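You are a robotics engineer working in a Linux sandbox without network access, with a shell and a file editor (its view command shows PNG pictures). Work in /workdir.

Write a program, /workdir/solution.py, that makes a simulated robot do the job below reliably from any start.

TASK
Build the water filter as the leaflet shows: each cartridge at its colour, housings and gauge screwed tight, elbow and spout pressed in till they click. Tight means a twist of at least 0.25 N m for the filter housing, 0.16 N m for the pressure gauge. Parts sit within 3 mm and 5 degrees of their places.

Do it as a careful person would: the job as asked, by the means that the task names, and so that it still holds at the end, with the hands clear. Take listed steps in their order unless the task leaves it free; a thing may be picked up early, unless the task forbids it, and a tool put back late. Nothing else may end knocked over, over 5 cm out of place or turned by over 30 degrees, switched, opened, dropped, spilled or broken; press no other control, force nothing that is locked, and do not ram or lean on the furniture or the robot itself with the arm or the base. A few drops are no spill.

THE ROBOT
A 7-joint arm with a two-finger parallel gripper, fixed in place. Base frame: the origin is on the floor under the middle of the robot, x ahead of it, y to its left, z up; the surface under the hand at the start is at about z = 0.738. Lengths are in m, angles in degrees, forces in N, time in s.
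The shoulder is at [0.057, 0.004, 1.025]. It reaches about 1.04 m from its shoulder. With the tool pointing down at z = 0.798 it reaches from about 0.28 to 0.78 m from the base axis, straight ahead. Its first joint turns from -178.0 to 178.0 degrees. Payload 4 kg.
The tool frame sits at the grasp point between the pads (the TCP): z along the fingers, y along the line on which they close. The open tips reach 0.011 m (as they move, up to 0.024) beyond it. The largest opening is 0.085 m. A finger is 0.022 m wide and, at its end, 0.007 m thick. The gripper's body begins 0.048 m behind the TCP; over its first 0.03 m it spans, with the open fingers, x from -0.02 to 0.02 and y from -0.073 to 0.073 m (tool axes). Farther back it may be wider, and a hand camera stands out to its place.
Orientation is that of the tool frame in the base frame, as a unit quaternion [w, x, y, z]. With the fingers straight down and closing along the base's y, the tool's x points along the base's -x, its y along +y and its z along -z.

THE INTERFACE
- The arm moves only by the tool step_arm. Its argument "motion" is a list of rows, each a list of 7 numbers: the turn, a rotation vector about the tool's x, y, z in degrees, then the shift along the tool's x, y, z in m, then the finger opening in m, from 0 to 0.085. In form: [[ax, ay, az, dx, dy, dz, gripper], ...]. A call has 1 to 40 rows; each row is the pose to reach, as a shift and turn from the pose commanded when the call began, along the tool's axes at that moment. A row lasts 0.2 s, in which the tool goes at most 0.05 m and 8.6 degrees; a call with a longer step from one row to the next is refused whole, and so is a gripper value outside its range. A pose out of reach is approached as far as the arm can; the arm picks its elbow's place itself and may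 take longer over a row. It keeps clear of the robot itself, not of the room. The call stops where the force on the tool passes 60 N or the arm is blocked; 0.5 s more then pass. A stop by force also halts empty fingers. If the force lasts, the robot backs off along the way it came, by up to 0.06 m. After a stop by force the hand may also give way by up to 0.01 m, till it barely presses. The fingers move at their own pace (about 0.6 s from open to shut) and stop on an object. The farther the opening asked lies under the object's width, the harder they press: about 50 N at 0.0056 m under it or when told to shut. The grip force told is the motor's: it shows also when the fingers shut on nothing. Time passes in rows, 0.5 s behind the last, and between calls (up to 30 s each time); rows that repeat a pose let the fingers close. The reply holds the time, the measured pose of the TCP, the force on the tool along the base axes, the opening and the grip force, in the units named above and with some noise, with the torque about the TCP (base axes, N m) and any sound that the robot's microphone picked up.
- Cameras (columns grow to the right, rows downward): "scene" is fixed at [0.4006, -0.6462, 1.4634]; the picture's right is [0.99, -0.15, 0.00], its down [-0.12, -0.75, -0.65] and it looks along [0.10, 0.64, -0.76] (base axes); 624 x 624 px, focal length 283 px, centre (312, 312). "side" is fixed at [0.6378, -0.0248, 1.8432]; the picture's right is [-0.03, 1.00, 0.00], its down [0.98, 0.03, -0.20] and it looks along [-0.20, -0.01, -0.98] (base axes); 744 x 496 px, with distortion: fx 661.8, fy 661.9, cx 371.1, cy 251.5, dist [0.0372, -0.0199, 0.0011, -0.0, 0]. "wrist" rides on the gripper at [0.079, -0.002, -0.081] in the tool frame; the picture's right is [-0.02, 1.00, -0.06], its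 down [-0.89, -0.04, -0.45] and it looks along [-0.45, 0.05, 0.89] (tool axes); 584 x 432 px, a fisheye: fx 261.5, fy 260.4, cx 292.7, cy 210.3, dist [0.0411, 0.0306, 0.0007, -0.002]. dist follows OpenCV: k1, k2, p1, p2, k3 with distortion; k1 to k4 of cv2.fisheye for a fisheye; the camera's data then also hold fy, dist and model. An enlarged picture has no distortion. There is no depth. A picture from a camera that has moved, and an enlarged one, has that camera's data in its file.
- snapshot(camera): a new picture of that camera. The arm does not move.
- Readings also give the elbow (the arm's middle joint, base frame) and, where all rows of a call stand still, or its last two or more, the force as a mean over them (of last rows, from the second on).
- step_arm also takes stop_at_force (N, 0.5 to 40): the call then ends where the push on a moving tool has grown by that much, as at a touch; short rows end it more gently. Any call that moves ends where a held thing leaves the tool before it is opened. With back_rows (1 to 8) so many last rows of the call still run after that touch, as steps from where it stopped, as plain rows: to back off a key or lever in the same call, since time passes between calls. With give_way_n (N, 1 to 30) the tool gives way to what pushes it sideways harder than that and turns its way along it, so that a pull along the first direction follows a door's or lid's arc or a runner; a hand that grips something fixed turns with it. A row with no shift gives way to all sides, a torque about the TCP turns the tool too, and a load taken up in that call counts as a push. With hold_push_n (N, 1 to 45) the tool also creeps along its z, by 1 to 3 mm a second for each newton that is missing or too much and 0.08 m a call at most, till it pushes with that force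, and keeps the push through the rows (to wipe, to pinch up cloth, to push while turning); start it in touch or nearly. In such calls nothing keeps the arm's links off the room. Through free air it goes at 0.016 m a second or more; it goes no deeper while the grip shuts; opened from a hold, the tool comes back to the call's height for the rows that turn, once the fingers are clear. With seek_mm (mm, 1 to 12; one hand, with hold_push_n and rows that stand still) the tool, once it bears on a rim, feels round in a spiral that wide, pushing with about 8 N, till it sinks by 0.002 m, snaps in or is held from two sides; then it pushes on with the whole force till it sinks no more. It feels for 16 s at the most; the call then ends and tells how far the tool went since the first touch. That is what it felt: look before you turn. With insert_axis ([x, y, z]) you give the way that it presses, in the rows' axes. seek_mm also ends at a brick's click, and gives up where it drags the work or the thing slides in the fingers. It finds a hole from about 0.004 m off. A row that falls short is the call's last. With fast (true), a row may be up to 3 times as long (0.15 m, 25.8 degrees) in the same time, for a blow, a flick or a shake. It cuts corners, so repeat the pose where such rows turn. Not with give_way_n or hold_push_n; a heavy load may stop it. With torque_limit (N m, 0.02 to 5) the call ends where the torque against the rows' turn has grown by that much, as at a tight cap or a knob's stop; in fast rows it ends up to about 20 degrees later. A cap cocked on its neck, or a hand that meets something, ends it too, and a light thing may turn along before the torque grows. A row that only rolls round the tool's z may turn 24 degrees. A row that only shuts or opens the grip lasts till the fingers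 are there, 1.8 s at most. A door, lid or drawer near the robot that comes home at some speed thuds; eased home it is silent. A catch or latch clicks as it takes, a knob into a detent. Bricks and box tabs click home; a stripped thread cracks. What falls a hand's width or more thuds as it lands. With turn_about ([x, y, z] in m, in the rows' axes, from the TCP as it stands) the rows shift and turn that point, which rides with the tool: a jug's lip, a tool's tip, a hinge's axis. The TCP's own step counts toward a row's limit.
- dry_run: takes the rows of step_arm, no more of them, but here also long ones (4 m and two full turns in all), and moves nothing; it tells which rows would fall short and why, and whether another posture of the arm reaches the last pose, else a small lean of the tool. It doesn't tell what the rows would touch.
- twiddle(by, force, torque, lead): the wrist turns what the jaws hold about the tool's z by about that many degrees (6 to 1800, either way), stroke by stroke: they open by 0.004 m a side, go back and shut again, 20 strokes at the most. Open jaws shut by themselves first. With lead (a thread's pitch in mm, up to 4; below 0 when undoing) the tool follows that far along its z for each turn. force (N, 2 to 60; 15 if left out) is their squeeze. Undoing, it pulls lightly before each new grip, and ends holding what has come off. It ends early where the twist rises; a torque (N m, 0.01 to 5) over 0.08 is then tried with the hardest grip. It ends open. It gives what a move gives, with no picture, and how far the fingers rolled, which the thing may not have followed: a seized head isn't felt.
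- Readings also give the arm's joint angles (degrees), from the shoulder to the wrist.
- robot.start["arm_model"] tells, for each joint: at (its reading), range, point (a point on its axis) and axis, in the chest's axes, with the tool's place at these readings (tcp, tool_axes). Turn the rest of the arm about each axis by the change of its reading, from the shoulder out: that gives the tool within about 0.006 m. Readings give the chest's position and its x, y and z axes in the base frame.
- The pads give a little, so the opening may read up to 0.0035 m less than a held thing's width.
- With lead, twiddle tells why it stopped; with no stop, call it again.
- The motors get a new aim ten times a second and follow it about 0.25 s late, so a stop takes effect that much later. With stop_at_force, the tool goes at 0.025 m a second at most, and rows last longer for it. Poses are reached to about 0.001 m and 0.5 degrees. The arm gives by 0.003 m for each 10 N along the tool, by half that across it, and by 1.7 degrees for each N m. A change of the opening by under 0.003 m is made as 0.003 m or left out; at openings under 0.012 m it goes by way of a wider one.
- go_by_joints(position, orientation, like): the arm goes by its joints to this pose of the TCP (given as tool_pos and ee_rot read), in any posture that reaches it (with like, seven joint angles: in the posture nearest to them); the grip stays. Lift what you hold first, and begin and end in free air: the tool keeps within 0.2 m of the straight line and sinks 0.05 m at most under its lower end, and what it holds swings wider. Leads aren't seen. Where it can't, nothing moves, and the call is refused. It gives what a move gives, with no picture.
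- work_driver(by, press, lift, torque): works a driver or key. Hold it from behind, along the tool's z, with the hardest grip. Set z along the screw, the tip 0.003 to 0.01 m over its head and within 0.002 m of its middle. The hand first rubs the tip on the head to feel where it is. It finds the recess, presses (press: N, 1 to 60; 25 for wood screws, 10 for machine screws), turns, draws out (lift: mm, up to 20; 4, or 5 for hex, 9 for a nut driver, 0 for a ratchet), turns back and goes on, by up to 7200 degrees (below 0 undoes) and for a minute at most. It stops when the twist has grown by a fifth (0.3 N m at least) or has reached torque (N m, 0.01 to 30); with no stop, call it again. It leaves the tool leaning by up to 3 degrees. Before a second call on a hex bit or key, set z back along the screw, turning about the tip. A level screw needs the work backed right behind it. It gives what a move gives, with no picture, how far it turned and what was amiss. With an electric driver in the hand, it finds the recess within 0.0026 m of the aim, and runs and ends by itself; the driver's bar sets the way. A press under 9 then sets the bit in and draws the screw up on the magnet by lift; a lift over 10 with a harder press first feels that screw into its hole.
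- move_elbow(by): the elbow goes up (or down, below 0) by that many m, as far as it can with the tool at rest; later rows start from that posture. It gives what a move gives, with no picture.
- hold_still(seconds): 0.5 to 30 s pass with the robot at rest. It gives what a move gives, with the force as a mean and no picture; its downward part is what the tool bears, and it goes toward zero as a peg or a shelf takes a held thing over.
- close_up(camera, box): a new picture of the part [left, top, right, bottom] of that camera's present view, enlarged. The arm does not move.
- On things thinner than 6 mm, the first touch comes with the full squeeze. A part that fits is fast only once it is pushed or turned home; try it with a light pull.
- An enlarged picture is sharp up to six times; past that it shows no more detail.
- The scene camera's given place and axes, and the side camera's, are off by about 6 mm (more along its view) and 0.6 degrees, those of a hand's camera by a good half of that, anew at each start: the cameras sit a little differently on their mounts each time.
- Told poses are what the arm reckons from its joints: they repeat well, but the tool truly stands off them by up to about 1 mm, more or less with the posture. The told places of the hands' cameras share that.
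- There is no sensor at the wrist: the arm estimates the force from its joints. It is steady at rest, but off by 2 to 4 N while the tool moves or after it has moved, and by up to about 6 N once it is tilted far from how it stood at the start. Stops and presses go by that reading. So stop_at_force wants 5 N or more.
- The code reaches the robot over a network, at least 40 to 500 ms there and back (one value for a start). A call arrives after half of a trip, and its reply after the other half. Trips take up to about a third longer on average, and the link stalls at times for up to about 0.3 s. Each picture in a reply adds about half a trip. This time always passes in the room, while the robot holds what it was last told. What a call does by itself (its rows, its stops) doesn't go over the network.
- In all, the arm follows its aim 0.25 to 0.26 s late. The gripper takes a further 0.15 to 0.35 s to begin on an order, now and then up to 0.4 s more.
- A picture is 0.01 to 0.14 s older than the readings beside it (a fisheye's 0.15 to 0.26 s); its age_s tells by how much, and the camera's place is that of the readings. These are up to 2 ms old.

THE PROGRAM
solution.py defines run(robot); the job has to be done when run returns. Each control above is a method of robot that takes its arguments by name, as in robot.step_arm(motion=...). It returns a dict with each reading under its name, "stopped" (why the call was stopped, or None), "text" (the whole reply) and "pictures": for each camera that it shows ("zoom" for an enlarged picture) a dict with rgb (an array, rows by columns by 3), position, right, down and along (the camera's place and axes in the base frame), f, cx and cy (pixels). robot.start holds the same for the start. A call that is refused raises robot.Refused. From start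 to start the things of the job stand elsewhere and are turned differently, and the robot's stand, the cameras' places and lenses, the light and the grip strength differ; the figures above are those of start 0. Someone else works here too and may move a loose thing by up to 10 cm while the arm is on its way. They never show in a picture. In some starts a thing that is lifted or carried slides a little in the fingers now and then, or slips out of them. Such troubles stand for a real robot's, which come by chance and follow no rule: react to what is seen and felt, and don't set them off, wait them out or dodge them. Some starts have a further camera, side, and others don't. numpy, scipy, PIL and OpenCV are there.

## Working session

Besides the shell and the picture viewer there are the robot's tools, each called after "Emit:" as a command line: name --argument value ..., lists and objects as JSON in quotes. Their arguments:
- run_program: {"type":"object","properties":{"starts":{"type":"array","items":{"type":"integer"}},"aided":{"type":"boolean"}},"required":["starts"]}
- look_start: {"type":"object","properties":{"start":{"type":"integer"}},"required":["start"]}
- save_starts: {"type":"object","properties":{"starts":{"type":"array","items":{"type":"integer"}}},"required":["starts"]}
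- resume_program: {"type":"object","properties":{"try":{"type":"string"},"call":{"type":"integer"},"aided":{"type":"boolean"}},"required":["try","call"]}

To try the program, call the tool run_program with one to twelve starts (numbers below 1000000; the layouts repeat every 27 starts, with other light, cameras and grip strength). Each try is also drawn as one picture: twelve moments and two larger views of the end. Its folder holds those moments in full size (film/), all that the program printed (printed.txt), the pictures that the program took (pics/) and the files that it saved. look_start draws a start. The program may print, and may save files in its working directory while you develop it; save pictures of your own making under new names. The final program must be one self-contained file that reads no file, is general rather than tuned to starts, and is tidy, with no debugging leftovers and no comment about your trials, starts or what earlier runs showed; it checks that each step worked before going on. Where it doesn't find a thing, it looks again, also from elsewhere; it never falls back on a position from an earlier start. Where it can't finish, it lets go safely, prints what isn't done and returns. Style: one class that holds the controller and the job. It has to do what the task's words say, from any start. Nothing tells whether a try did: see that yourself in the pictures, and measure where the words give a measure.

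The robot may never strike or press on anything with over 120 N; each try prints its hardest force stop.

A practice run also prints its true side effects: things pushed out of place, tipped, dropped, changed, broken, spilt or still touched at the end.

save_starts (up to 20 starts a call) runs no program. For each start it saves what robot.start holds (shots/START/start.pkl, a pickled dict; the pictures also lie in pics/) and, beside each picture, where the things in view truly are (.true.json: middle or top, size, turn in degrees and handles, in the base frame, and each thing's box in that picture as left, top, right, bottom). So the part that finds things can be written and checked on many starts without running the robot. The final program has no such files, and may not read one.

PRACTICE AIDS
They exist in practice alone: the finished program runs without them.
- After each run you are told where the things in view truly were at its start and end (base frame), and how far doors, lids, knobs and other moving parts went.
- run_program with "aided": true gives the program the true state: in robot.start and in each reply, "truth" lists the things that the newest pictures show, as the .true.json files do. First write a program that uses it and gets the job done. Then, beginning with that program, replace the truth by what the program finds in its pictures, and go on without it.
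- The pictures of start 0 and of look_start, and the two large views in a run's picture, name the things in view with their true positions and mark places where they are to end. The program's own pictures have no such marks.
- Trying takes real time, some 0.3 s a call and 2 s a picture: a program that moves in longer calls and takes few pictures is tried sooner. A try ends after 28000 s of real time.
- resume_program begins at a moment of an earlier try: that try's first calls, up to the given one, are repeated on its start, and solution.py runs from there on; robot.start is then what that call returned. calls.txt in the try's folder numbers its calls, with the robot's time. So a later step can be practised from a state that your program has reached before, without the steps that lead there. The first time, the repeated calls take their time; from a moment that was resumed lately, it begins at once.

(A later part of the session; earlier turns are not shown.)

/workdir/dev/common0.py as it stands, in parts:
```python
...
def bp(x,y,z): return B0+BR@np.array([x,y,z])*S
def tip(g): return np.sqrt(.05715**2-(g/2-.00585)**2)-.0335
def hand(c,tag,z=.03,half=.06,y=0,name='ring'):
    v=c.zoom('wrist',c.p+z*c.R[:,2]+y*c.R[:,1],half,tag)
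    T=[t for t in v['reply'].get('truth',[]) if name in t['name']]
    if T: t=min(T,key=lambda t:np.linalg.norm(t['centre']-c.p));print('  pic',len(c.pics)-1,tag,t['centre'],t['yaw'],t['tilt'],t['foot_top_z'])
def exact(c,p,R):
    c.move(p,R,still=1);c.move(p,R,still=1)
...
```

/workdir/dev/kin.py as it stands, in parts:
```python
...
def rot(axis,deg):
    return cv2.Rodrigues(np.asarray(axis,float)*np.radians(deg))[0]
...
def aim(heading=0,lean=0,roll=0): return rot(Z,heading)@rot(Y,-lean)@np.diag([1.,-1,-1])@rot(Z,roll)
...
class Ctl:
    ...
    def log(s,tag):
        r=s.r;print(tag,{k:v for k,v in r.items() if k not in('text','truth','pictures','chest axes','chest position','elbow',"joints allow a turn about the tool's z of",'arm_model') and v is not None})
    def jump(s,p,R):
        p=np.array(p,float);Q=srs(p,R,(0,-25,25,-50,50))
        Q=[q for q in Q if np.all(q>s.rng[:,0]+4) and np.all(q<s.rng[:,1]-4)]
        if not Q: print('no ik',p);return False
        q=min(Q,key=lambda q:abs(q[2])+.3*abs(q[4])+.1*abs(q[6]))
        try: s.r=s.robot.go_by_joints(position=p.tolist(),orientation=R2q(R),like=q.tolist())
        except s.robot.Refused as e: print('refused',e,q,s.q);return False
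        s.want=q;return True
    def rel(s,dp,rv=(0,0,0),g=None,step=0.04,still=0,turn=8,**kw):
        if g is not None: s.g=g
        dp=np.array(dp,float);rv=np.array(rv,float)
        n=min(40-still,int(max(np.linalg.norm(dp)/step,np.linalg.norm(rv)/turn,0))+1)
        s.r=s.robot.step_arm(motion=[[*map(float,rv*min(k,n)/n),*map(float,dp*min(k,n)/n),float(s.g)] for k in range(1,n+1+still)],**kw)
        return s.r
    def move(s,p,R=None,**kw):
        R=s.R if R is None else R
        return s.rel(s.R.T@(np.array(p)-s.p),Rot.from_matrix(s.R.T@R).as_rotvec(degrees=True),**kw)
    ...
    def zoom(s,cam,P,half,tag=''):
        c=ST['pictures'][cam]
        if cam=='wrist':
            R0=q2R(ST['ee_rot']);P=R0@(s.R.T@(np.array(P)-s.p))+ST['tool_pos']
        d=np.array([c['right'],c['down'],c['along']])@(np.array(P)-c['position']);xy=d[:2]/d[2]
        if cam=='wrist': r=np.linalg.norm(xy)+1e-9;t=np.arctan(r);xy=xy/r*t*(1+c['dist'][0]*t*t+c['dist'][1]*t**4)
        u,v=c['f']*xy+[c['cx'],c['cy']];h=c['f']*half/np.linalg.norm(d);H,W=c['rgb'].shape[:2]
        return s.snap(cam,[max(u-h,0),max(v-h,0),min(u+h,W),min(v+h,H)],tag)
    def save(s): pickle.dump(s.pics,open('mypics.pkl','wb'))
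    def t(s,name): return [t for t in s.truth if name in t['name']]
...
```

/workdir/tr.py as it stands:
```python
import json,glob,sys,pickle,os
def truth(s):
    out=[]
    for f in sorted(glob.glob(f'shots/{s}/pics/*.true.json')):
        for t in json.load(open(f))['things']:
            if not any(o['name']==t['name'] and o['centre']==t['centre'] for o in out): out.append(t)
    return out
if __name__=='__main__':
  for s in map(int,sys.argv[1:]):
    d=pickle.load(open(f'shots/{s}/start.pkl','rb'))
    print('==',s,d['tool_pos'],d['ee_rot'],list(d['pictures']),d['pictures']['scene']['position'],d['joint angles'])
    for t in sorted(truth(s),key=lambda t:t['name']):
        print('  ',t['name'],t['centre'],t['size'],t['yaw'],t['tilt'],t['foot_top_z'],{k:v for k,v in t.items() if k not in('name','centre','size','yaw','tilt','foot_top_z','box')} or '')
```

View /tmp/a.png

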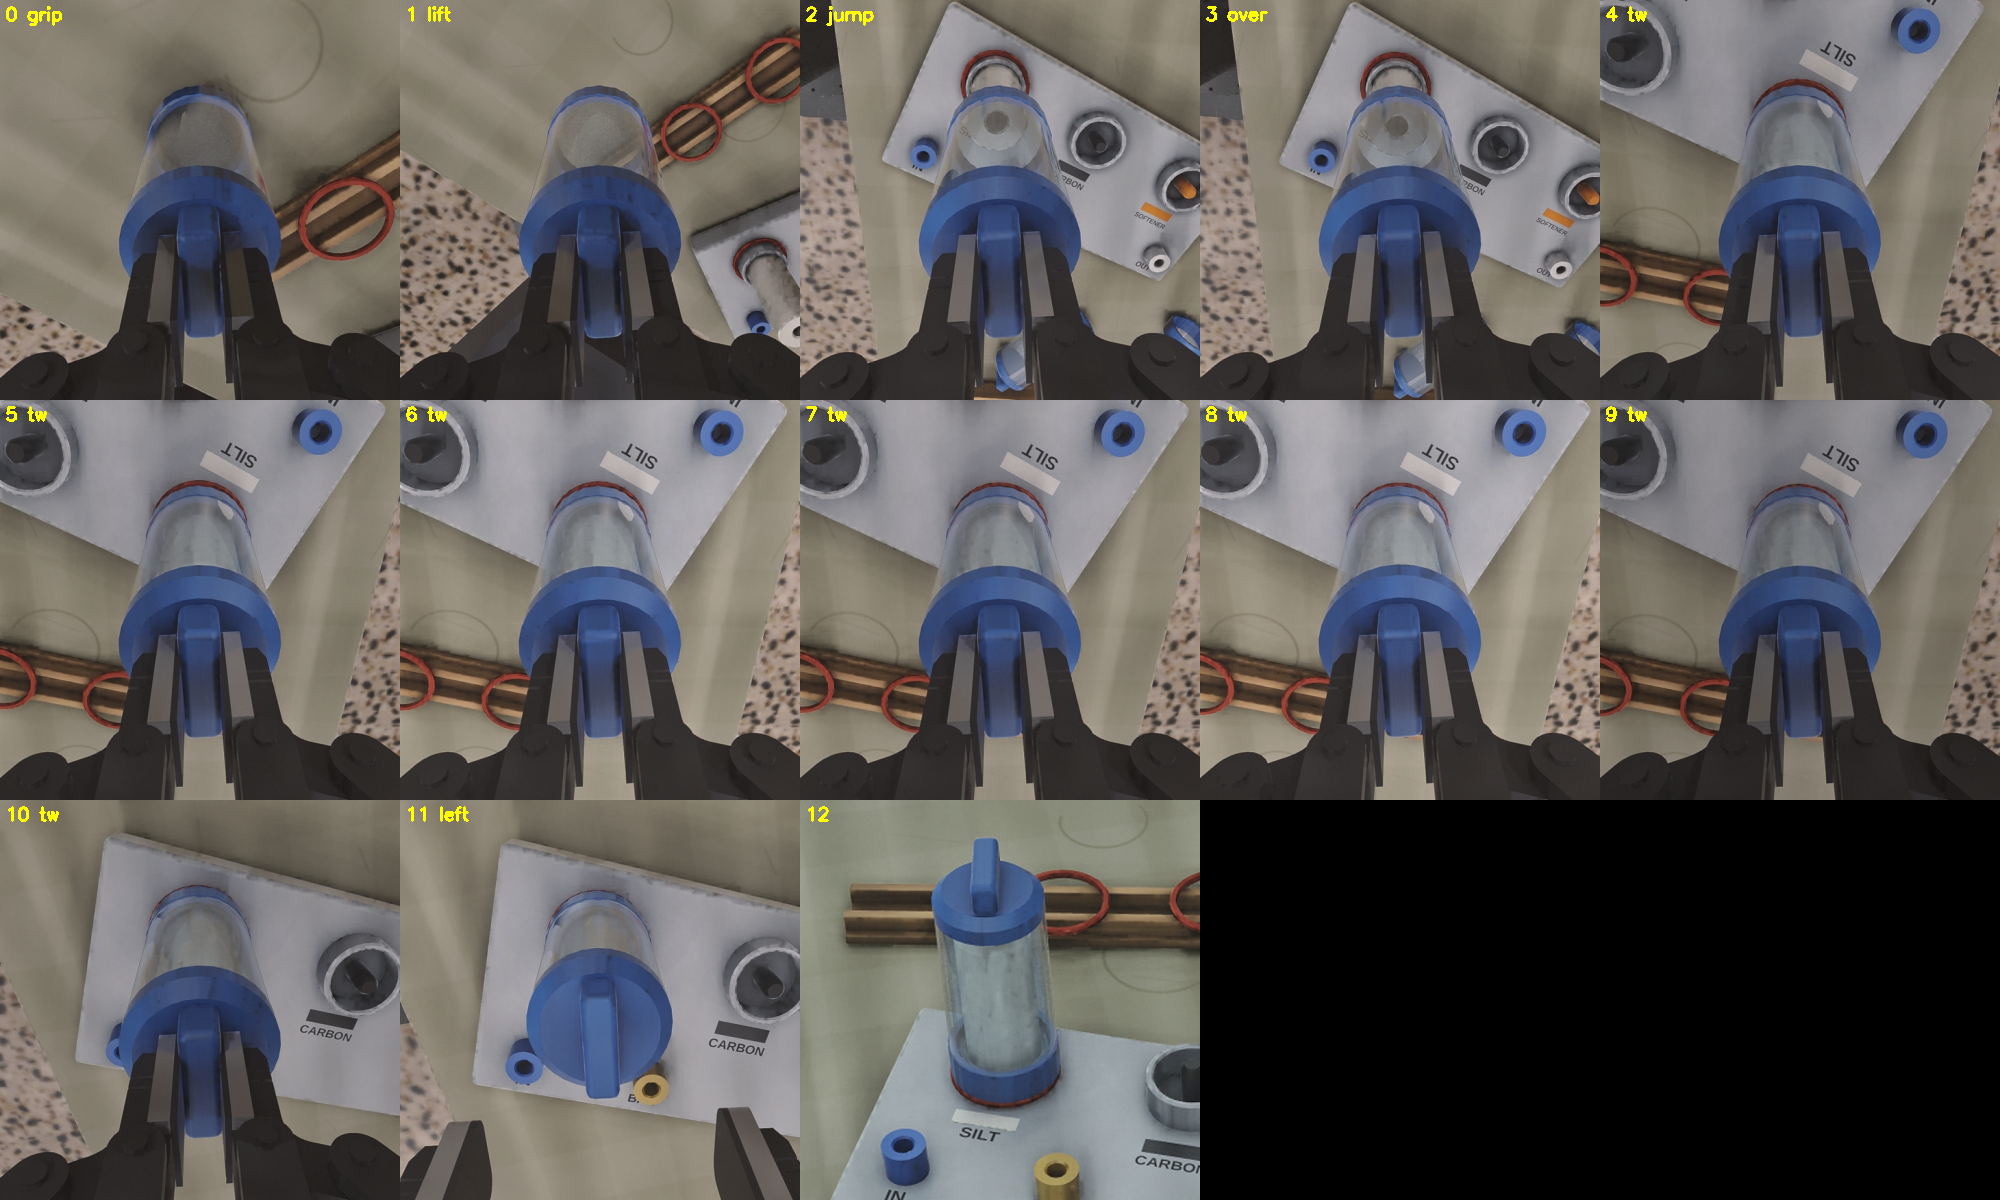

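```bash
cd /workdir && tail -16 runs/010_start0/calls.txt
cat > dev/e7.py <<'E'
def run(robot):
    np.set_printoptions(precision=3,suppress=True,linewidth=150)
    c=Ctl(robot);c.g=0
    def rd(n=5):
        T=[]
        for i in range(n): c.r=robot.hold_still(seconds=.5);T.append(c.r['torque'][2])
        return np.mean(T),np.std(T)
    yaw=lambda:np.degrees(np.arctan2(c.R[1,0],c.R[0,0]))
    y0=yaw();print(rd(10));a=0
    for i in range(24):
        d=3 if i<3 else 1.5
        r=c.rel([0,0,0],[0,0,d],turn=2);a+=d;x={k:v for k,v in r.items() if 'sound' in k or 'heard' in k};t=r['torque'][2]
        m,s=rd(4);print(a,round(y0-yaw(),1),t,round(m,3),round(s,3),c.r['finger_gap'],c.r['force'],x)
        if x or m>2.2: break
    c.rel([0,0,0],g=.055);c.rel([0,0,-.06]);hand(c,'left',.1,.07,name='hous');c.save()
E
cat dev/kin.py dev/common0.py dev/e7.py > solution.py
```

```text
65 141.9 s step_arm
66 143.6 s step_arm
67 152.6 s step_arm
68 152.8 s close_up
69 155.3 s step_arm
70 158.5 s step_arm
71 160.0 s step_arm
72 161.5 s step_arm
73 161.7 s close_up
74 163.0 s hold_still
75 164.2 s step_arm
76 165.5 s step_arm
77 167.3 s step_arm
78 168.6 s step_arm
79 168.8 s close_up
80 169.2 s close_up
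```

Emit:
resume_program --try "010_start0" --call 71 --aided true

```text
start 0: the program ran to its end; ended at 316 s after 133 calls; force stops 0; side effects: none; picture: runs/011_start0/film.png
truly, at the start (base frame, m): filter base middle [0.476, 0.026, 0.767], turned -20.0 degrees; sealing ring middle [0.348, 0.266, 0.757], turned 108.0 degrees; white cartridge middle [0.389, -0.271, 0.787], turned -59.0 degrees; sealing ring middle [0.436, 0.247, 0.757], turned 91.0 degrees; black cartridge middle [0.66, 0.372, 0.787], turned -175.0 degrees; sealing ring middle [0.526, 0.233, 0.757], turned 61.0 degrees; orange cartridge middle [0.645, 0.305, 0.787], turned 153.0 degrees; filter housing middle [0.412, 0.338, 0.802], turned -134.0 degrees; filter housing middle [0.484, -0.216, 0.765], turned -129.0 degrees; filter housing middle [0.644, -0.232, 0.765], turned -108.0 degrees; pressure gauge middle [0.495, -0.392, 0.757], turned -14.0 degrees; inlet elbow middle [0.481, -0.473, 0.745], turned 135.0 degrees; swan-neck spout middle [0.591, -0.371, 0.823], turned -2.0 degrees; fitting block middle [0.508, -0.339, 0.751], turned -92.0 degrees; leaflet middle [0.804, 0.086, 0.871], turned -88.0 degrees; seal rest middle [0.436, 0.249, 0.746], turned -100.0 degrees
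truly, at the end (base frame, m): filter base middle [0.474, 0.025, 0.767], turned -22.0 degrees; sealing ring middle [0.395, 0.093, 0.773], turned 105.0 degrees; white cartridge middle [0.396, 0.093, 0.82], turned -60.0 degrees; sealing ring middle [0.436, 0.244, 0.757], turned 92.0 degrees; black cartridge middle [0.66, 0.372, 0.787], turned -175.0 degrees; sealing ring middle [0.526, 0.232, 0.757], turned 63.0 degrees; orange cartridge middle [0.645, 0.305, 0.787], turned 153.0 degrees; filter housing middle [0.396, 0.093, 0.839], turned -106.0 degrees; filter housing middle [0.484, -0.216, 0.765], turned -129.0 degrees; filter housing middle [0.644, -0.232, 0.765], turned -108.0 degrees; pressure gauge middle [0.495, -0.392, 0.757], turned -14.0 degrees; inlet elbow middle [0.481, -0.473, 0.745], turned 135.0 degrees; swan-neck spout middle [0.591, -0.371, 0.823], turned -2.0 degrees; seal rest middle [0.436, 0.246, 0.746], turned -99.0 degrees; leaflet middle [0.804, 0.086, 0.871], turned -88.0 degrees
(np.float64(0.05700000000000001), np.float64(0.026851443164195105))
3 2.9 0.06 0.05 0.03 0.0116 [0.8, -0.4, 3.3] {}
6 6.0 0.17 0.132 0.004 0.0116 [-0.4, -1.0, 5.0] {}
9 8.8 0.24 0.227 0.031 0.0116 [-0.5, -0.9, 5.1] {}
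10.5 10.3 0.29 0.218 0.084 0.0116 [-0.3, -1.6, 5.7] {}
12.0 11.8 0.54 0.282 0.108 0.0116 [0.0, -1.5, 2.7] {}
13.5 13.4 0.59 0.34 0.191 0.0116 [0.3, -3.4, 3.6] {}
15.0 14.4 0.48 0.56 0.149 0.012 [0.1, -3.2, 6.0] {}
16.5 15.7 1.02 0.46 0.091 0.012 [0.4, -1.2, 5.8] {}
18.0 16.8 1.26 0.875 0.05 0.012 [0.3, -1.3, 5.9] {}
19.5 17.8 1.4 1.16 0.284 0.012 [0.2, -1.7, 5.1] {}
21.0 19.1 1.56 1.23 0.187 0.0124 [0.1, -1.2, 5.1] {}
22.5 20.5 1.52 1.228 0.18 0.0128 [0.6, -1.1, 5.4] {}
24.0 22.2 1.5 1.23 0.177 0.0132 [1.9, -3.1, 5.8] {}
25.5 23.4 1.44 1.228 0.155 0.0136 [2.0, -3.3, 5.0] {}
27.0 24.9 1.55 1.242 0.173 0.014 [2.0, -2.5, 5.3] {}
28.5 26.4 1.63 1.312 0.091 0.0144 [2.3, 0.6, 3.4] {}
30.0 28.0 1.65 1.348 0.13 0.0148 [2.1, 0.0, 4.0] {}
31.5 29.4 1.65 1.287 0.113 0.0152 [1.1, -0.8, 4.2] {}
33.0 30.8 1.65 1.498 0.224 0.0152 [0.7, -0.5, 3.8] {}
34.5 32.3 1.68 1.547 0.21 0.0156 [0.9, -0.2, 3.8] {}
36.0 33.6 1.74 1.63 0.094 0.016 [1.9, 0.8, 4.3] {}
37.5 35.1 1.74 1.58 0.16 0.0164 [2.1, 2.9, 2.2] {}
39.0 37.1 1.77 1.452 0.16 0.0168 [1.2, -0.2, 4.0] {}
40.5 38.5 1.76 1.44 0.206 0.0168 [1.4, -0.1, 4.7] {}
  pic 0 left [0.396, 0.093, 0.839] -106.0 0 [0.775, 0.904]
```

```bash
cd /workdir
sed -i 's/d=3 if i<3 else 1.5/d=2/; s/range(24)/range(16)/; s/rd(4)/rd(2)/; s/c.rel(\[0,0,0\],g=.055);c.rel(\[0,0,-.06\]);hand(c,.left.,.1,.07,name=.hous.)/hand(c,"x",.03,.05,name="gauge")/' dev/e7.py && tail -3 dev/e7.py && cat dev/kin.py dev/common0.py dev/e7.py > solution.py
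```

```text
        m,s=rd(2);print(a,round(y0-yaw(),1),t,round(m,3),round(s,3),c.r['finger_gap'],c.r['force'],x)
        if x or m>2.2: break
    hand(c,"x",.03,.05,name="gauge");c.save()
```

Emit:
resume_program --try "009_start0" --call 108 --aided true

```text
start 0: the program ran to its end; ended at 295 s after 59 calls; force stops 0; side effects: wf housing0 on the floor; wf gauge is still touched; picture: runs/012_start0/film.png
truly, at the start (base frame, m): filter base middle [0.476, 0.026, 0.767], turned -20.0 degrees; sealing ring middle [0.348, 0.266, 0.757], turned 108.0 degrees; white cartridge middle [0.389, -0.271, 0.787], turned -59.0 degrees; sealing ring middle [0.436, 0.247, 0.757], turned 91.0 degrees; black cartridge middle [0.66, 0.372, 0.787], turned -175.0 degrees; sealing ring middle [0.526, 0.233, 0.757], turned 61.0 degrees; orange cartridge middle [0.645, 0.305, 0.787], turned 153.0 degrees; filter housing middle [0.412, 0.338, 0.802], turned -134.0 degrees; filter housing middle [0.484, -0.216, 0.765], turned -129.0 degrees; filter housing middle [0.644, -0.232, 0.765], turned -108.0 degrees; pressure gauge middle [0.495, -0.392, 0.757], turned -14.0 degrees; inlet elbow middle [0.481, -0.473, 0.745], turned 135.0 degrees; swan-neck spout middle [0.591, -0.371, 0.823], turned -2.0 degrees; fitting block middle [0.508, -0.339, 0.751], turned -92.0 degrees; leaflet middle [0.804, 0.086, 0.871], turned -88.0 degrees; seal rest middle [0.436, 0.249, 0.746], turned -100.0 degrees
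truly, at the end (base frame, m): filter base middle [0.476, 0.028, 0.767], turned -21.0 degrees; sealing ring middle [0.396, 0.094, 0.773], turned 111.0 degrees; white cartridge middle [0.396, 0.095, 0.82], turned -40.0 degrees; sealing ring middle [0.436, 0.244, 0.757], turned 92.0 degrees; black cartridge middle [0.66, 0.372, 0.787], turned -175.0 degrees; sealing ring middle [0.526, 0.232, 0.757], turned 63.0 degrees; orange cartridge middle [0.645, 0.305, 0.787], turned 153.0 degrees; filter housing middle [-0.021, -0.295, 0.039], turned -180.0 degrees; filter housing middle [0.521, -0.247, 0.765], turned -42.0 degrees; filter housing middle [0.644, -0.232, 0.765], turned -108.0 degrees; pressure gauge middle [0.414, 0.003, 0.797], turned 101.0 degrees; inlet elbow middle [0.481, -0.473, 0.745], turned 135.0 degrees; swan-neck spout middle [0.591, -0.372, 0.823], turned -2.0 degrees; seal rest middle [0.436, 0.246, 0.746], turned -99.0 degrees; fitting block middle [0.508, -0.339, 0.751], turned -92.0 degrees; leaflet middle [0.804, 0.086, 0.871], turned -88.0 degrees
(np.float64(0.014000000000000002), np.float64(0.008))
2 1.9 0.04 0.045 0.005 0.0384 [-2.6, -2.9, 1.4] {}
4 3.9 0.05 0.04 0.0 0.0384 [-2.8, -3.3, 0.3] {}
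6 6.1 0.06 0.055 0.005 0.0384 [-1.8, -2.8, 0.9] {}
8 8.0 0.04 0.045 0.005 0.0384 [-0.4, -3.2, 1.7] {}
10 10.1 0.04 0.055 0.005 0.0384 [-1.1, -1.7, 1.6] {}
12 11.9 0.08 0.065 0.005 0.0384 [-0.7, -1.7, 0.7] {}
14 13.7 0.09 0.08 0.0 0.0384 [-1.3, -1.1, 1.3] {}
16 15.9 0.05 0.045 0.005 0.0384 [-1.5, -2.4, 1.5] {}
18 18.0 0.03 0.06 0.01 0.0384 [-1.6, -3.5, 1.9] {}
20 20.0 0.09 0.075 0.005 0.0384 [-2.5, -3.1, 1.6] {}
22 22.0 0.08 0.07 0.0 0.0384 [-0.8, -2.8, 2.0] {}
24 24.0 0.03 0.045 0.005 0.0384 [-1.3, -2.7, 1.3] {}
26 26.0 0.02 0.02 0.0 0.0384 [-2.9, -2.7, 2.5] {}
28 28.2 0.07 0.075 0.015 0.0384 [-3.3, -1.9, 1.0] {}
30 29.7 0.03 0.035 0.005 0.0384 [-2.2, -3.2, 0.8] {}
32 31.9 0.06 0.03 0.0 0.0384 [-2.0, -1.3, 0.7] {}
  pic 0 x [0.414, 0.003, 0.797] 101.0 0 [0.777, 0.816]
```

```bash
cd /workdir && cat dev/m3.py; python3 dev/m3.py 2>&1 | tail -20; python3 - <<'E'
from tr import truth
import numpy as np
for s in range(0,27):
    T=truth(s);g=lambda n,i:[t['size'][i] for t in T if n in t['name']][:1] or [np.nan]
    b=g('base',0)[0]/.32
    print(s,round(b,3),*[round(g(n,i)[0]/b*1000,1) for n,i in [('housing',2),('white',2),('orange',2),('ring',0),('gauge',2),('elbow',2),('spout',2),('block',1),('rest',1),('leaflet',0),('leaflet',2)]])
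E
```

```text
from v0 import *
P=pickle.load(open('runs/005_start0/mypics.pkl','rb'));he=np.load('dev/he0.npy');s=.983e-3
st=pickle.load(open('shots/0/start.pkl','rb'));w=st['pictures']['wrist'];R0=q2R(st['ee_rot'])
def intool(v):
    v=dict(v);v['position']=R0.T@(w['position']-st['tool_pos'])
    for k in('right','down','along'): v[k]=R0.T@w[k]
    return v
ims=[]
for i in (2,10,17):
    v=intool(P[i]);g=v['gap'];print(g)
    for sg in(-1,1):
        ims.append(ortho(v,np.array([0,sg*g/2,.01]),X,-Z,.025,.03,.0001,he,.005))
v=intool(P[10])
def model(x,i):
    R=cv2.Rodrigues(x[3:6])[0];return [(q*[x[6],x[7],1]@R.T*s+x[:3],c,[]) for q,c in((lathe((28.4,-2),(29,-1),(29,1),(28.4,2)),'red'),(disc(0,0,0,x[8]),'-red'))],he
x=fit([v],model,[0,0,.017,0,0,0,1,1,24.5],[.002]*3+[.05]*3+[.003,.003,1],(20,10,5,3,2));print(x)
ims.append(draw(v,*model(x,0)))
v=P[8]
x=fit([v],model,[.526,.233,.757,0,0,0,1,1,24.5],[.002]*3+[.05]*3+[.0003,.0003,1],(20,10,5,3,2));print(x,v['p'])
v=P[3];b=np.array([.4761,.0265,.738])+rot(Z,-20.19)@[-100,35,0]*s
def m2(x,i): return [(q*s+x[:3],c,[]) for q,c in((disc(0,0,50,x[3]),'-light'),(disc(0,0,50,x[4]),'light'),(disc(0,0,x[5],x[6]),'light'))],he
x=fit([P[1],P[2],P[3]],m2,np.r_[b,20.3,23,59,4.5],[.002]*3+[1,1,2,1],(15,10,5,3,2));print(x,b)
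ims.append(draw(v,*m2(x,0)))
mont(ims,4,'/tmp/a.png',.8)
0.0552
0.0564
0.06
med 0.4575667873402409 in 0.76 500
[-0.0007  0.0003  0.0169 -0.0078  0.0135 -0.0111  1.0003  0.9995 24.5164]
med 0.48247361178692927 in 0.7870182555780934 493
[ 0.5255  0.2327  0.7561  0.0004 -0.0068  0.0117  1.      1.     24.5117] [0.5263 0.233  0.7735]
med 0.7472086185412365 in 0.565121412803532 906
[ 0.3966  0.0925  0.7396 20.0378 22.3786 57.9886  4.187 ] [0.3957 0.0927 0.738 ]
0 0.981 131.5 99.9 99.9 58.1 38.7 44.8 156.9 230.3 249.7 428.0 270.1
1 1.041 130.7 99.9 99.9 57.7 39.4 45.2 156.6 nan 258.5 nan nan
2 0.966 130.5 99.4 99.4 58.0 39.4 44.5 156.4 229.9 244.4 nan nan
3 1.072 130.6 99.8 99.8 57.8 39.2 44.8 156.7 nan 221.1 nan nan
4 1.012 131.4 99.8 99.8 57.3 39.5 45.4 157.0 230.1 nan nan nan
5 1.028 131.3 100.2 100.2 57.4 38.9 44.7 156.6 229.5 nan nan nan
6 1.041 130.7 99.9 99.9 57.7 39.4 45.2 156.6 nan 243.1 nan nan
7 1.062 130.8 99.8 99.8 57.4 38.6 45.2 156.2 nan 241.9 nan nan
8 0.997 131.4 100.3 100.3 57.2 39.1 45.1 156.5 nan 262.8 nan nan
9 0.963 130.9 99.7 99.7 57.1 39.5 44.7 156.9 229.6 nan nan nan
10 1.062 130.8 99.8 99.8 57.4 38.6 45.2 157.2 230.6 238.1 nan nan
11 0.963 130.9 99.7 99.7 57.1 39.5 44.7 156.9 nan 258.7 nan nan
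12 1.072 131.5 99.8 99.8 57.8 39.2 44.8 156.7 230.4 nan nan nan
13 0.984 131.0 99.6 99.6 57.9 38.6 44.7 156.4 nan 257.0 nan nan
14 0.931 131.0 99.9 99.9 58.0 38.7 45.1 156.8 229.8 nan 451.0 284.6
15 0.947 131.0 100.3 100.3 58.1 39.1 45.4 156.3 nan 277.8 nan nan
16 0.966 130.5 99.4 99.4 58.0 39.4 44.5 156.4 229.9 nan nan nan
17 0.953 131.1 99.7 99.7 57.7 38.8 45.1 156.3 nan 258.1 440.7 278.0
18 0.941 130.8 99.9 99.9 57.4 39.3 44.7 157.3 nan 257.3 nan nan
19 0.972 130.7 99.8 99.8 57.6 39.1 45.3 157.4 230.5 nan nan nan
20 1.019 130.6 100.1 100.1 57.9 39.3 45.2 157.1 229.7 nan 412.3 260.1
21 0.975 131.3 99.5 99.5 57.4 39.0 45.1 156.9 nan 261.5 nan nan
22 0.928 130.4 100.2 100.2 57.1 38.8 45.3 156.2 229.5 nan nan nan
23 1.05 131.4 100.0 100.0 57.1 39.0 44.8 157.1 nan 223.8 nan nan
24 0.994 130.8 99.6 99.6 57.4 39.2 45.3 157.0 230.4 264.7 422.6 266.7
25 0.981 130.4 99.9 99.9 57.1 38.7 44.8 156.9 229.3 nan nan nan
26 1.069 131.0 100.1 100.1 58.0 39.3 44.9 157.2 nan 252.6 nan nan
```

```bash
cd /workdir && cat dev/m2.py; python3 dev/m2.py 2>&1 | tail -20
```

```text
from v0 import *
P=pickle.load(open('runs/004_start0/mypics.pkl','rb'));he=np.load('dev/he0.npy');s=.983e-3
V=lambda t:[p for p in P if p['tag']==t]
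ims=[]
def go(views,shape,p0,R0,g0,sp=(.003,.05),gs=2,rngs=(25,15,8),show=(0,)):
    def model(x,i):
        R=cv2.Rodrigues(x[3:6])[0]@R0;return [(v@R.T*s+x[:3],c,h) for v,c,h in shape(*x[6:])],he
    x=np.r_[p0,0,0,0,g0];sg=lambda g:np.r_[[sp[0]]*3,[sp[1]]*3,[g]*len(g0)]
    x=fit(views,model,x,sg(.1),rngs);x=fit(views,model,x,sg(gs),(8,6,4,3,2,2));print(x[:3],np.degrees(x[3:6]),x[6:].round(2))
    for i in show: ims.append(draw(views[i],*model(x,i)))
    return x
def elbow(rs,ls,rb,h1,h2,rt,zb,r2,lb):
    h=[0,1,2]
    return [(lathe((rs-.8,0),(rs,1),(rs,ls)),'blue',h),(lathe((rb,ls),(rb,h1),(rt,h2)),'blue',h),(lathe((r2,0),(r2,lb))@rot(Y,-90).T+[0,0,zb],'blue',h)]
a=np.radians(-133);zz=np.array([np.cos(a),np.sin(a),0]);xx=-np.cross(Z,zz)
go(V('elbow'),elbow,np.array([.473,-.465,.747])+.022*zz,np.c_[xx,np.cross(-zz,xx),-zz],[4.5,16,9,42,45,6,35,4,32],show=(1,2),rngs=(40,25,15,8))
def housing(r,h1,h2,h3,h4,r4,tl,tw,h5):
    return [(lathe((r,0),(r,h1)),'blue',[1,2]),(lathe((r,h2),(r,h3),(r4,h4)),'blue',[2]),(np.r_[rect(0,0,h4,tl,tw),rect(0,0,h5,tl,tw)],'blue',[1]),(rect(0,0,h5,tl,tw),'any',[]),(disc(0,0,h4,r4),'any',[2])]
go(V('housing'),housing,[.412,.338,.738],rot(Z,-134),[28.5,18,102,111,115,24,44,12,131],sp=(.002,.003),show=(0,1))
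def gauge(r,h,r2): return [(disc(0,0,0,r),'light',[]),(lathe((r,0),(r,-h)),'any',[]),(disc(0,0,0,r2),'-light',[])]
go(V('gauge'),gauge,[.495,-.392,.776],np.eye(3),[20,16,1.8],sp=(.002,.003))
def spout(rb,h1,h2,rt,h3,ra,h4,w):
    pts=[[0,0,h2],[0,0,h3]]+[[0,-ra+ra*np.cos(t),h3+ra*np.sin(t)] for t in np.linspace(0,np.pi/2,6)[1:]]+[[0,-w+ra+ra*np.cos(t),h3+ra*np.sin(t)] for t in np.linspace(np.pi/2,np.pi,6)]+[[0,-w,h4]]
    pts=np.array(pts);h=range(len(pts));so=[(lathe((rb,18),(rb,h1),(rt,h2)),'any',h)]
    for a,b in zip(pts,pts[1:]):
        d=(b-a)/np.linalg.norm(b-a);c=rt*(np.outer(np.cos(A_),X)+np.outer(np.sin(A_),np.cross(d,X)));so.append((np.r_[a+c,b+c],'any',h))
    return so
go(V('spout'),spout,[.592,-.342,.746],rot(Z,-2)@rot(X,4),[9,52,56,4,128,25,112,56],rngs=(15,10,8),show=(0,1,2))
def ring(ro,ri,t): return [(lathe((ro-.5,-t),(ro,0),(ro-.5,t)),'red',[]),(disc(0,0,0,ri),'-red',[])]
go(V('housing')[1:]+V('base')[2:3]+V('base')[5:6],ring,[.348,.266,.757],np.eye(3),[29,25,2],sp=(.002,.003),rngs=(6,4))
mont(ims,3,'/tmp/a.png')
med 0.7631208837132704 in 0.6544766708701135 793
med 0.446929934185448 in 0.7315175097276264 771
[ 0.4582 -0.4808  0.7472] [ 6.5876  6.5154 -1.3621] [ 4.55 15.42  8.77 41.51 44.27  5.93 34.21  4.22 32.18]
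med 1.0117358162821688 in 0.4956521739130435 805
med 0.24156270769911714 in 0.8251928020565553 778
[0.412  0.3384 0.736 ] [0.1061 0.0846 0.2737] [ 27.3   20.85 104.19 108.59 111.9   27.02  40.42  12.3  130.87]
med 0.38261713925450636 in 0.8097251585623678 946
med 0.3010495771928845 in 0.8029818956336529 939
[ 0.4948 -0.3921  0.7766] [ 0.0191  1.0133 -0.02  ] [19.99 16.06  1.8 ]
med 0.3760695814831365 in 0.6979405034324943 437
med 0.20941165851662902 in 0.841743119266055 436
[ 0.5919 -0.3404  0.7458] [ 0.0413  0.2306 -0.1862] [  8.94  53.86  56.     4.42 127.41  26.24 112.08  56.03]
med 0.40314603056833676 in 0.8181818181818182 363
med 0.34785453890893336 in 0.9337016574585635 362
[0.3485 0.2657 0.757 ] [-0.0133 -0.0006 -0.0019] [28.87 24.51  1.22]
```

View /tmp/a.png

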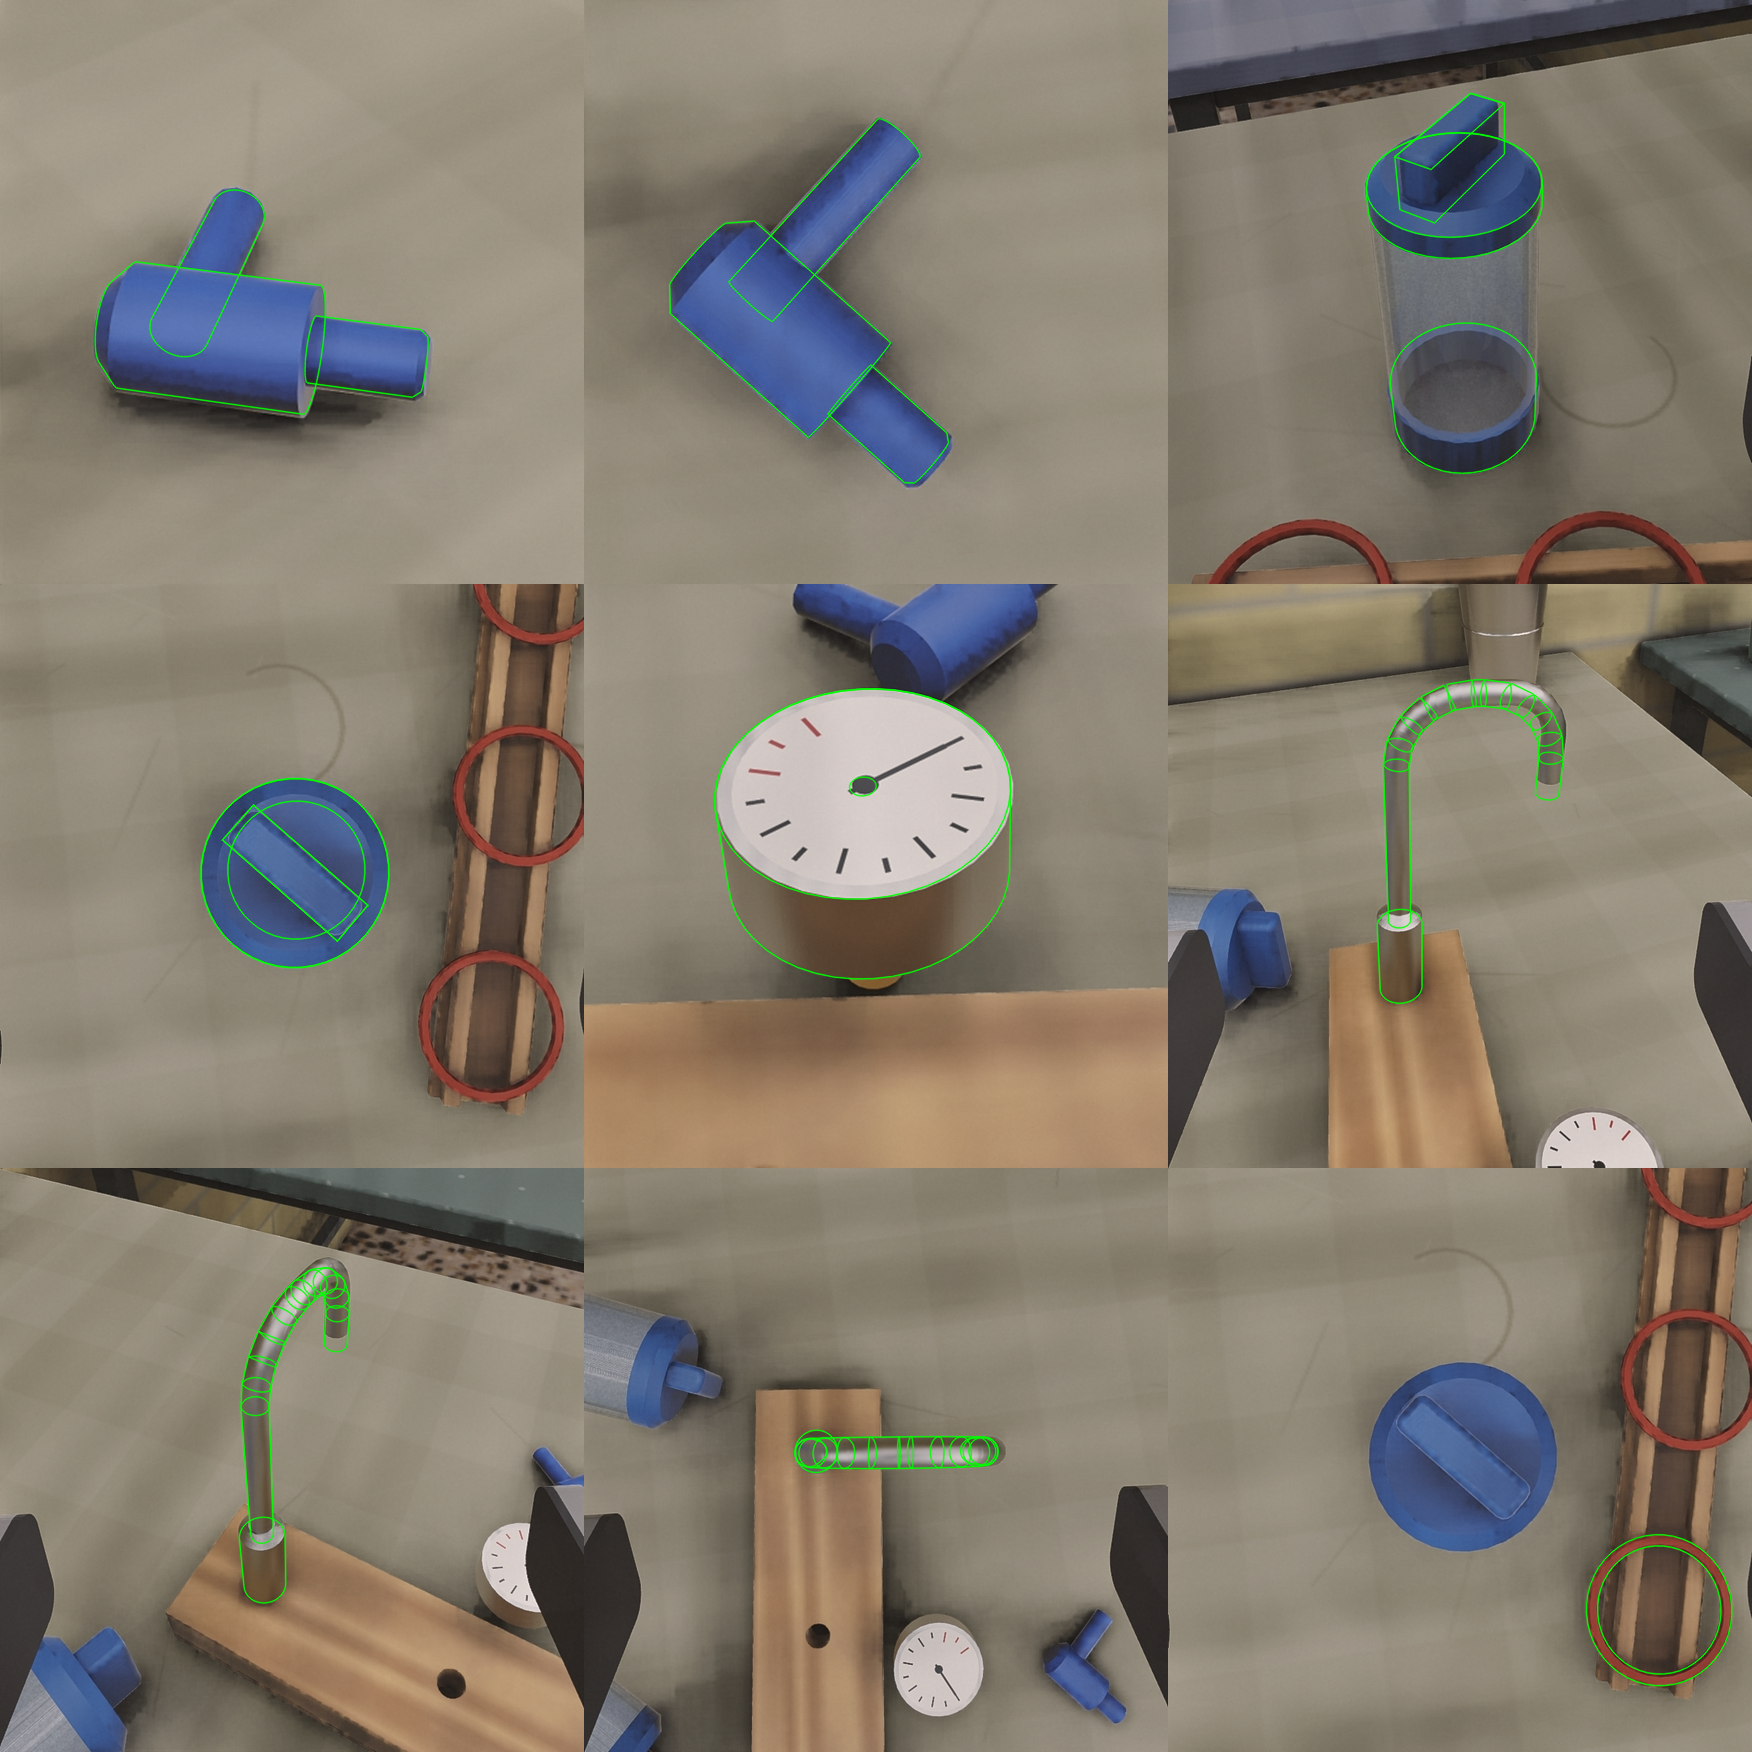

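```bash
cd /workdir && cat > dev/e8.py <<'E'
def run(robot):
    np.set_printoptions(precision=4,suppress=True,linewidth=150)
    c=Ctl(robot)
    try:
        c.move([.4,0,1.15]);c.jump([.4,0,1.15],aim(0))
        # elbow
        up=rot(Z,45.6)@X;O=np.array([.4582,-.4808,.7472]);R=aim(45.6+180,45)
        P=O+up*11*S-R[:,2]*tip(.018)+[0,0,.0003]
        c.g=.036;c.rel([0,0,0]);c.jump(P-R[:,2]*.04+[0,0,.2],R);c.move(P-R[:,2]*.04,R);exact(c,P-R[:,2]*.02,R);exact(c,P,R);c.log('at');hand(c,'at',.02,.04,name='elbow')
        c.rel([0,0,0],g=0);c.log('grip');c.move(c.p+[0,0,.2]);hand(c,'lift',.02,.04,name='elbow');c.log('lift')
        o=R.T@(O-P)
        R=aim(60,45,180);P=bp(-128,-45.2,55)-R@o
        c.jump(P+[0,0,.15],R);c.move(P+[0,0,.01],R);exact(c,P,R);hand(c,'hover',.03,.04,name='elbow');z=c.p[2]
        c.move(P-[0,0,.02],R,step=.002,stop_at_force=6);c.log('down');print('tip z',55+(c.p[2]-z)/S);hand(c,'in',.02,.04,name='elbow')
        c.rel([0,0,0],g=.036);c.rel([0,0,-.04]);hand(c,'left',.06,.04,name='elbow');c.move(c.p+[0,0,.12])
        # gauge
        xy=(.4948,-.3921);R=aim(-110);z=.7765+tip(.04)-.014;c.g=.055;c.rel([0,0,0])
        c.jump([*xy,.97],R);exact(c,[*xy,z],R);c.rel([0,0,0],g=0);c.log('grip');c.rel([0,0,-.17]);R=aim(0)
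        P=bp(-50,-45.2,52)+[0,0,z-ZT+.003];c.jump([*P[:2],c.p[2]],R);exact(c,P,R);hand(c,'hover',.03,.05,name='gauge');c.zoom('scene',bp(-50,-45,60),.06)
        c.rel([0,0,.02],step=.002,stop_at_force=8);c.log('down');print('bottom z',(c.p[2]-z)/S)
        for i in range(4):
            c.r=robot.twiddle(by=360,force=25,torque=.35,lead=1.5);c.log('twiddle');print([l for l in c.r['text'].split('\n') if len(l)>70]);print('bottom z',(c.p[2]-z)/S,c.q);hand(c,'tw',.03,.05,name='gauge')
        c.g=.05;c.rel([0,0,0]);c.rel([0,0,-.2])
        # spout
        Rs=rot(Z,-2.2)@rot(X,4);O=np.array([.5919,-.3404,.7458]);R=Rs@aim(90);P=O+Rs@[0,-2*S,112*S+tip(.009)]
        c.g=.03;c.rel([0,0,0]);c.jump(P-R[:,2]*.12,R);exact(c,P,R);c.rel([0,0,0],g=0);c.log('grip');hand(c,'grip',.08,.07,name='spout');c.rel([0,0,-.12]);c.log('lift');hand(c,'lift',.11,.04,name='spout')
        o=R.T@(O-P);R=BR@aim(90);P=bp(128,-45.2,55)-R@o
        c.move(P+[0,0,.06],R);exact(c,P,R);hand(c,'hover',.125,.035,name='spout');z=c.p[2]
        c.move(P-[0,0,.02],R,step=.002,stop_at_force=6);c.log('down');print('tip z',55+(c.p[2]-z)/S);hand(c,'in',.115,.035,name='spout')
        c.rel([0,0,0],still=8,hold_push_n=40,seek_mm=4);c.log('seek');print([l for l in c.r['text'].split('\n') if len(l)>70]);print('tip z',55+(c.p[2]-z)/S);hand(c,'in',.115,.035,name='spout')
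    finally: c.save()
E
cat dev/kin.py dev/common0.py dev/e8.py > solution.py
```

```text
(no output)
```

Emit:
run_program --starts '[0]' --aided true

```text
start 0: the program ran to its end; ended at 224 s after 62 calls; force stops 0; side effects: none; picture: runs/013_start0/film.png
truly, at the start (base frame, m): filter base middle [0.476, 0.026, 0.767], turned -20.0 degrees; sealing ring middle [0.348, 0.266, 0.757], turned 108.0 degrees; white cartridge middle [0.389, -0.271, 0.787], turned -59.0 degrees; sealing ring middle [0.436, 0.247, 0.757], turned 91.0 degrees; black cartridge middle [0.66, 0.372, 0.787], turned -175.0 degrees; sealing ring middle [0.526, 0.233, 0.757], turned 61.0 degrees; orange cartridge middle [0.645, 0.305, 0.787], turned 153.0 degrees; filter housing middle [0.412, 0.338, 0.802], turned -134.0 degrees; filter housing middle [0.484, -0.216, 0.765], turned -129.0 degrees; filter housing middle [0.644, -0.232, 0.765], turned -108.0 degrees; pressure gauge middle [0.495, -0.392, 0.757], turned -14.0 degrees; inlet elbow middle [0.481, -0.473, 0.745], turned 135.0 degrees; swan-neck spout middle [0.591, -0.371, 0.823], turned -2.0 degrees; fitting block middle [0.508, -0.339, 0.751], turned -92.0 degrees; leaflet middle [0.804, 0.086, 0.871], turned -88.0 degrees; seal rest middle [0.436, 0.249, 0.746], turned -100.0 degrees
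truly, at the end (base frame, m): filter base middle [0.476, 0.026, 0.767], turned -20.0 degrees; sealing ring middle [0.348, 0.266, 0.757], turned 108.0 degrees; white cartridge middle [0.389, -0.271, 0.787], turned -59.0 degrees; sealing ring middle [0.436, 0.247, 0.757], turned 91.0 degrees; black cartridge middle [0.66, 0.372, 0.787], turned -175.0 degrees; sealing ring middle [0.526, 0.233, 0.757], turned 61.0 degrees; orange cartridge middle [0.645, 0.305, 0.787], turned 153.0 degrees; filter housing middle [0.412, 0.338, 0.802], turned -134.0 degrees; filter housing middle [0.484, -0.216, 0.765], turned -129.0 degrees; filter housing middle [0.644, -0.232, 0.765], turned -108.0 degrees; pressure gauge middle [0.414, 0.002, 0.796], turned -151.0 degrees; inlet elbow middle [0.353, 0.033, 0.797], turned -156.0 degrees; swan-neck spout middle [0.609, -0.376, 0.822], turned 12.0 degrees; leaflet middle [0.804, 0.086, 0.871], turned -88.0 degrees; fitting block middle [0.512, -0.342, 0.751], turned -91.0 degrees; seal rest middle [0.436, 0.249, 0.746], turned -100.0 degrees
s was asked; the commanded pose now lies on the ro'}
tip z 51.94811800610376
  pic 3 in [0.355, 0.026, 0.809] 160.0 6 [0.786, 0.832]
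  pic 4 left [0.353, 0.033, 0.797] -156.0 0 [0.775, 0.819]
grip 54.4 [0.4947, -0.3922, 0.7851] F [-0.4, 0.08, 1.64] T [-0.01, 0.01, 0.08] g 0.0388 48.9 
  pic 5 hover [0.415, 0.002, 0.811] 96.0 0 [0.791, 0.83]
down 66.4 [0.4141, 0.0017, 0.8279] F [1.0, 0.1, 1.5] T [0.13, 0.28, 0.19] g 0.0388 49.2 {'stopped': 'stopped in row 9: the force on the tool changed by as much as was asked; the commanded pose now lies on the ro'}
bottom z 44.28222807710009
twiddle 89.5 [0.4145, 0.0018, 0.8271] F [1.45, 1.25, 1.04] T [-0.45, 0.34, 0.02] g 0.0576 0.2 {'fingers rolled': 360.0, 'strokes': 3}
[]
bottom z 43.46839287872774 [  36.5   33.7   51.2  122.6  -40.    42.2 -139. ]
  pic 7 tw [0.415, 0.002, 0.799] 97.0 0 [0.779, 0.818]
twiddle 123.7 [0.4146, 0.0016, 0.8264] F [0.45, 0.51, 1.18] T [-0.03, 0.03, 0.01] g 0.0576 0.0 {'fingers rolled': 360.0, 'strokes': 3}
[]
bottom z 42.75628708015203 [  37.1   34.4   52.4  122.3  -40.7   43.3 -138.6]
  pic 8 tw [0.415, 0.002, 0.797] 97.0 0 [0.778, 0.816]
twiddle 163.1 [0.4147, 0.0013, 0.8265] F [-0.49, 0.01, 1.07] T [-0.18, 0.02, 0.08] g 0.0576 0.2 {'stopped': 'the twist at the wrist rose to the torque asked for', 'fingers rolled': 230.0, 'strokes': 4}
[]
bottom z 42.85801647994856 [ 17.9  27.7  23.9 121.4 -18.9  35.1 -58.1]
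  pic 9 tw [0.414, 0.002, 0.796] -152.0 0 [0.777, 0.816]
twiddle 175.6 [0.4145, 0.0019, 0.8268] F [1.09, -1.81, 1.16] T [0.16, 0.21, 0.05] g 0.0576 0.0 {'stopped': 'the twist at the wrist rose to the torque asked for', 'fingers rolled': 1.0, 'strokes': 2}
[]
bottom z 43.16320467933815 [ 18.3  27.6  24.4 121.6 -19.4  35.1 -59.6]
  pic 10 tw [0.414, 0.002, 0.796] -151.0 0 [0.777, 0.816]
grip 200.7 [0.591, -0.3528, 0.8755] F [0.38, 0.1, 0.92] T [-0.13, 0.15, 0.12] g 0.036 16.4 
  pic 11 grip [0.609, -0.376, 0.822] 12.0 9 [0.741, 0.903]
lift 202.6 [0.5902, -0.3614, 0.9952] F [1.3, 0.0, 2.3] T [-0.15, 0.31, 0.04] g 0.036 16.4 
  pic 12 lift [0.609, -0.376, 0.822] 12.0 9 [0.741, 0.903]
  pic 13 hover [0.609, -0.376, 0.822] 12.0 9 [0.741, 0.903]
down 211.0 [0.5782, -0.0605, 0.9047] F [0.2, -0.3, 3.4] T [-0.05, 0.09, 0.13] g 0.036 16.2 
tip z 33.02644964394703
  pic 14 in [0.609, -0.376, 0.822] 12.0 9 [0.741, 0.903]
seek 224.1 [0.5787, -0.0605, 0.8253] F [0.7, -0.51, 1.05] T [0.07, 0.32, 0.22] g 0.036 16.0 
[]
tip z -47.7466937945066
  pic 15 in [0.609, -0.376, 0.822] 12.0 9 [0.741, 0.903]
```

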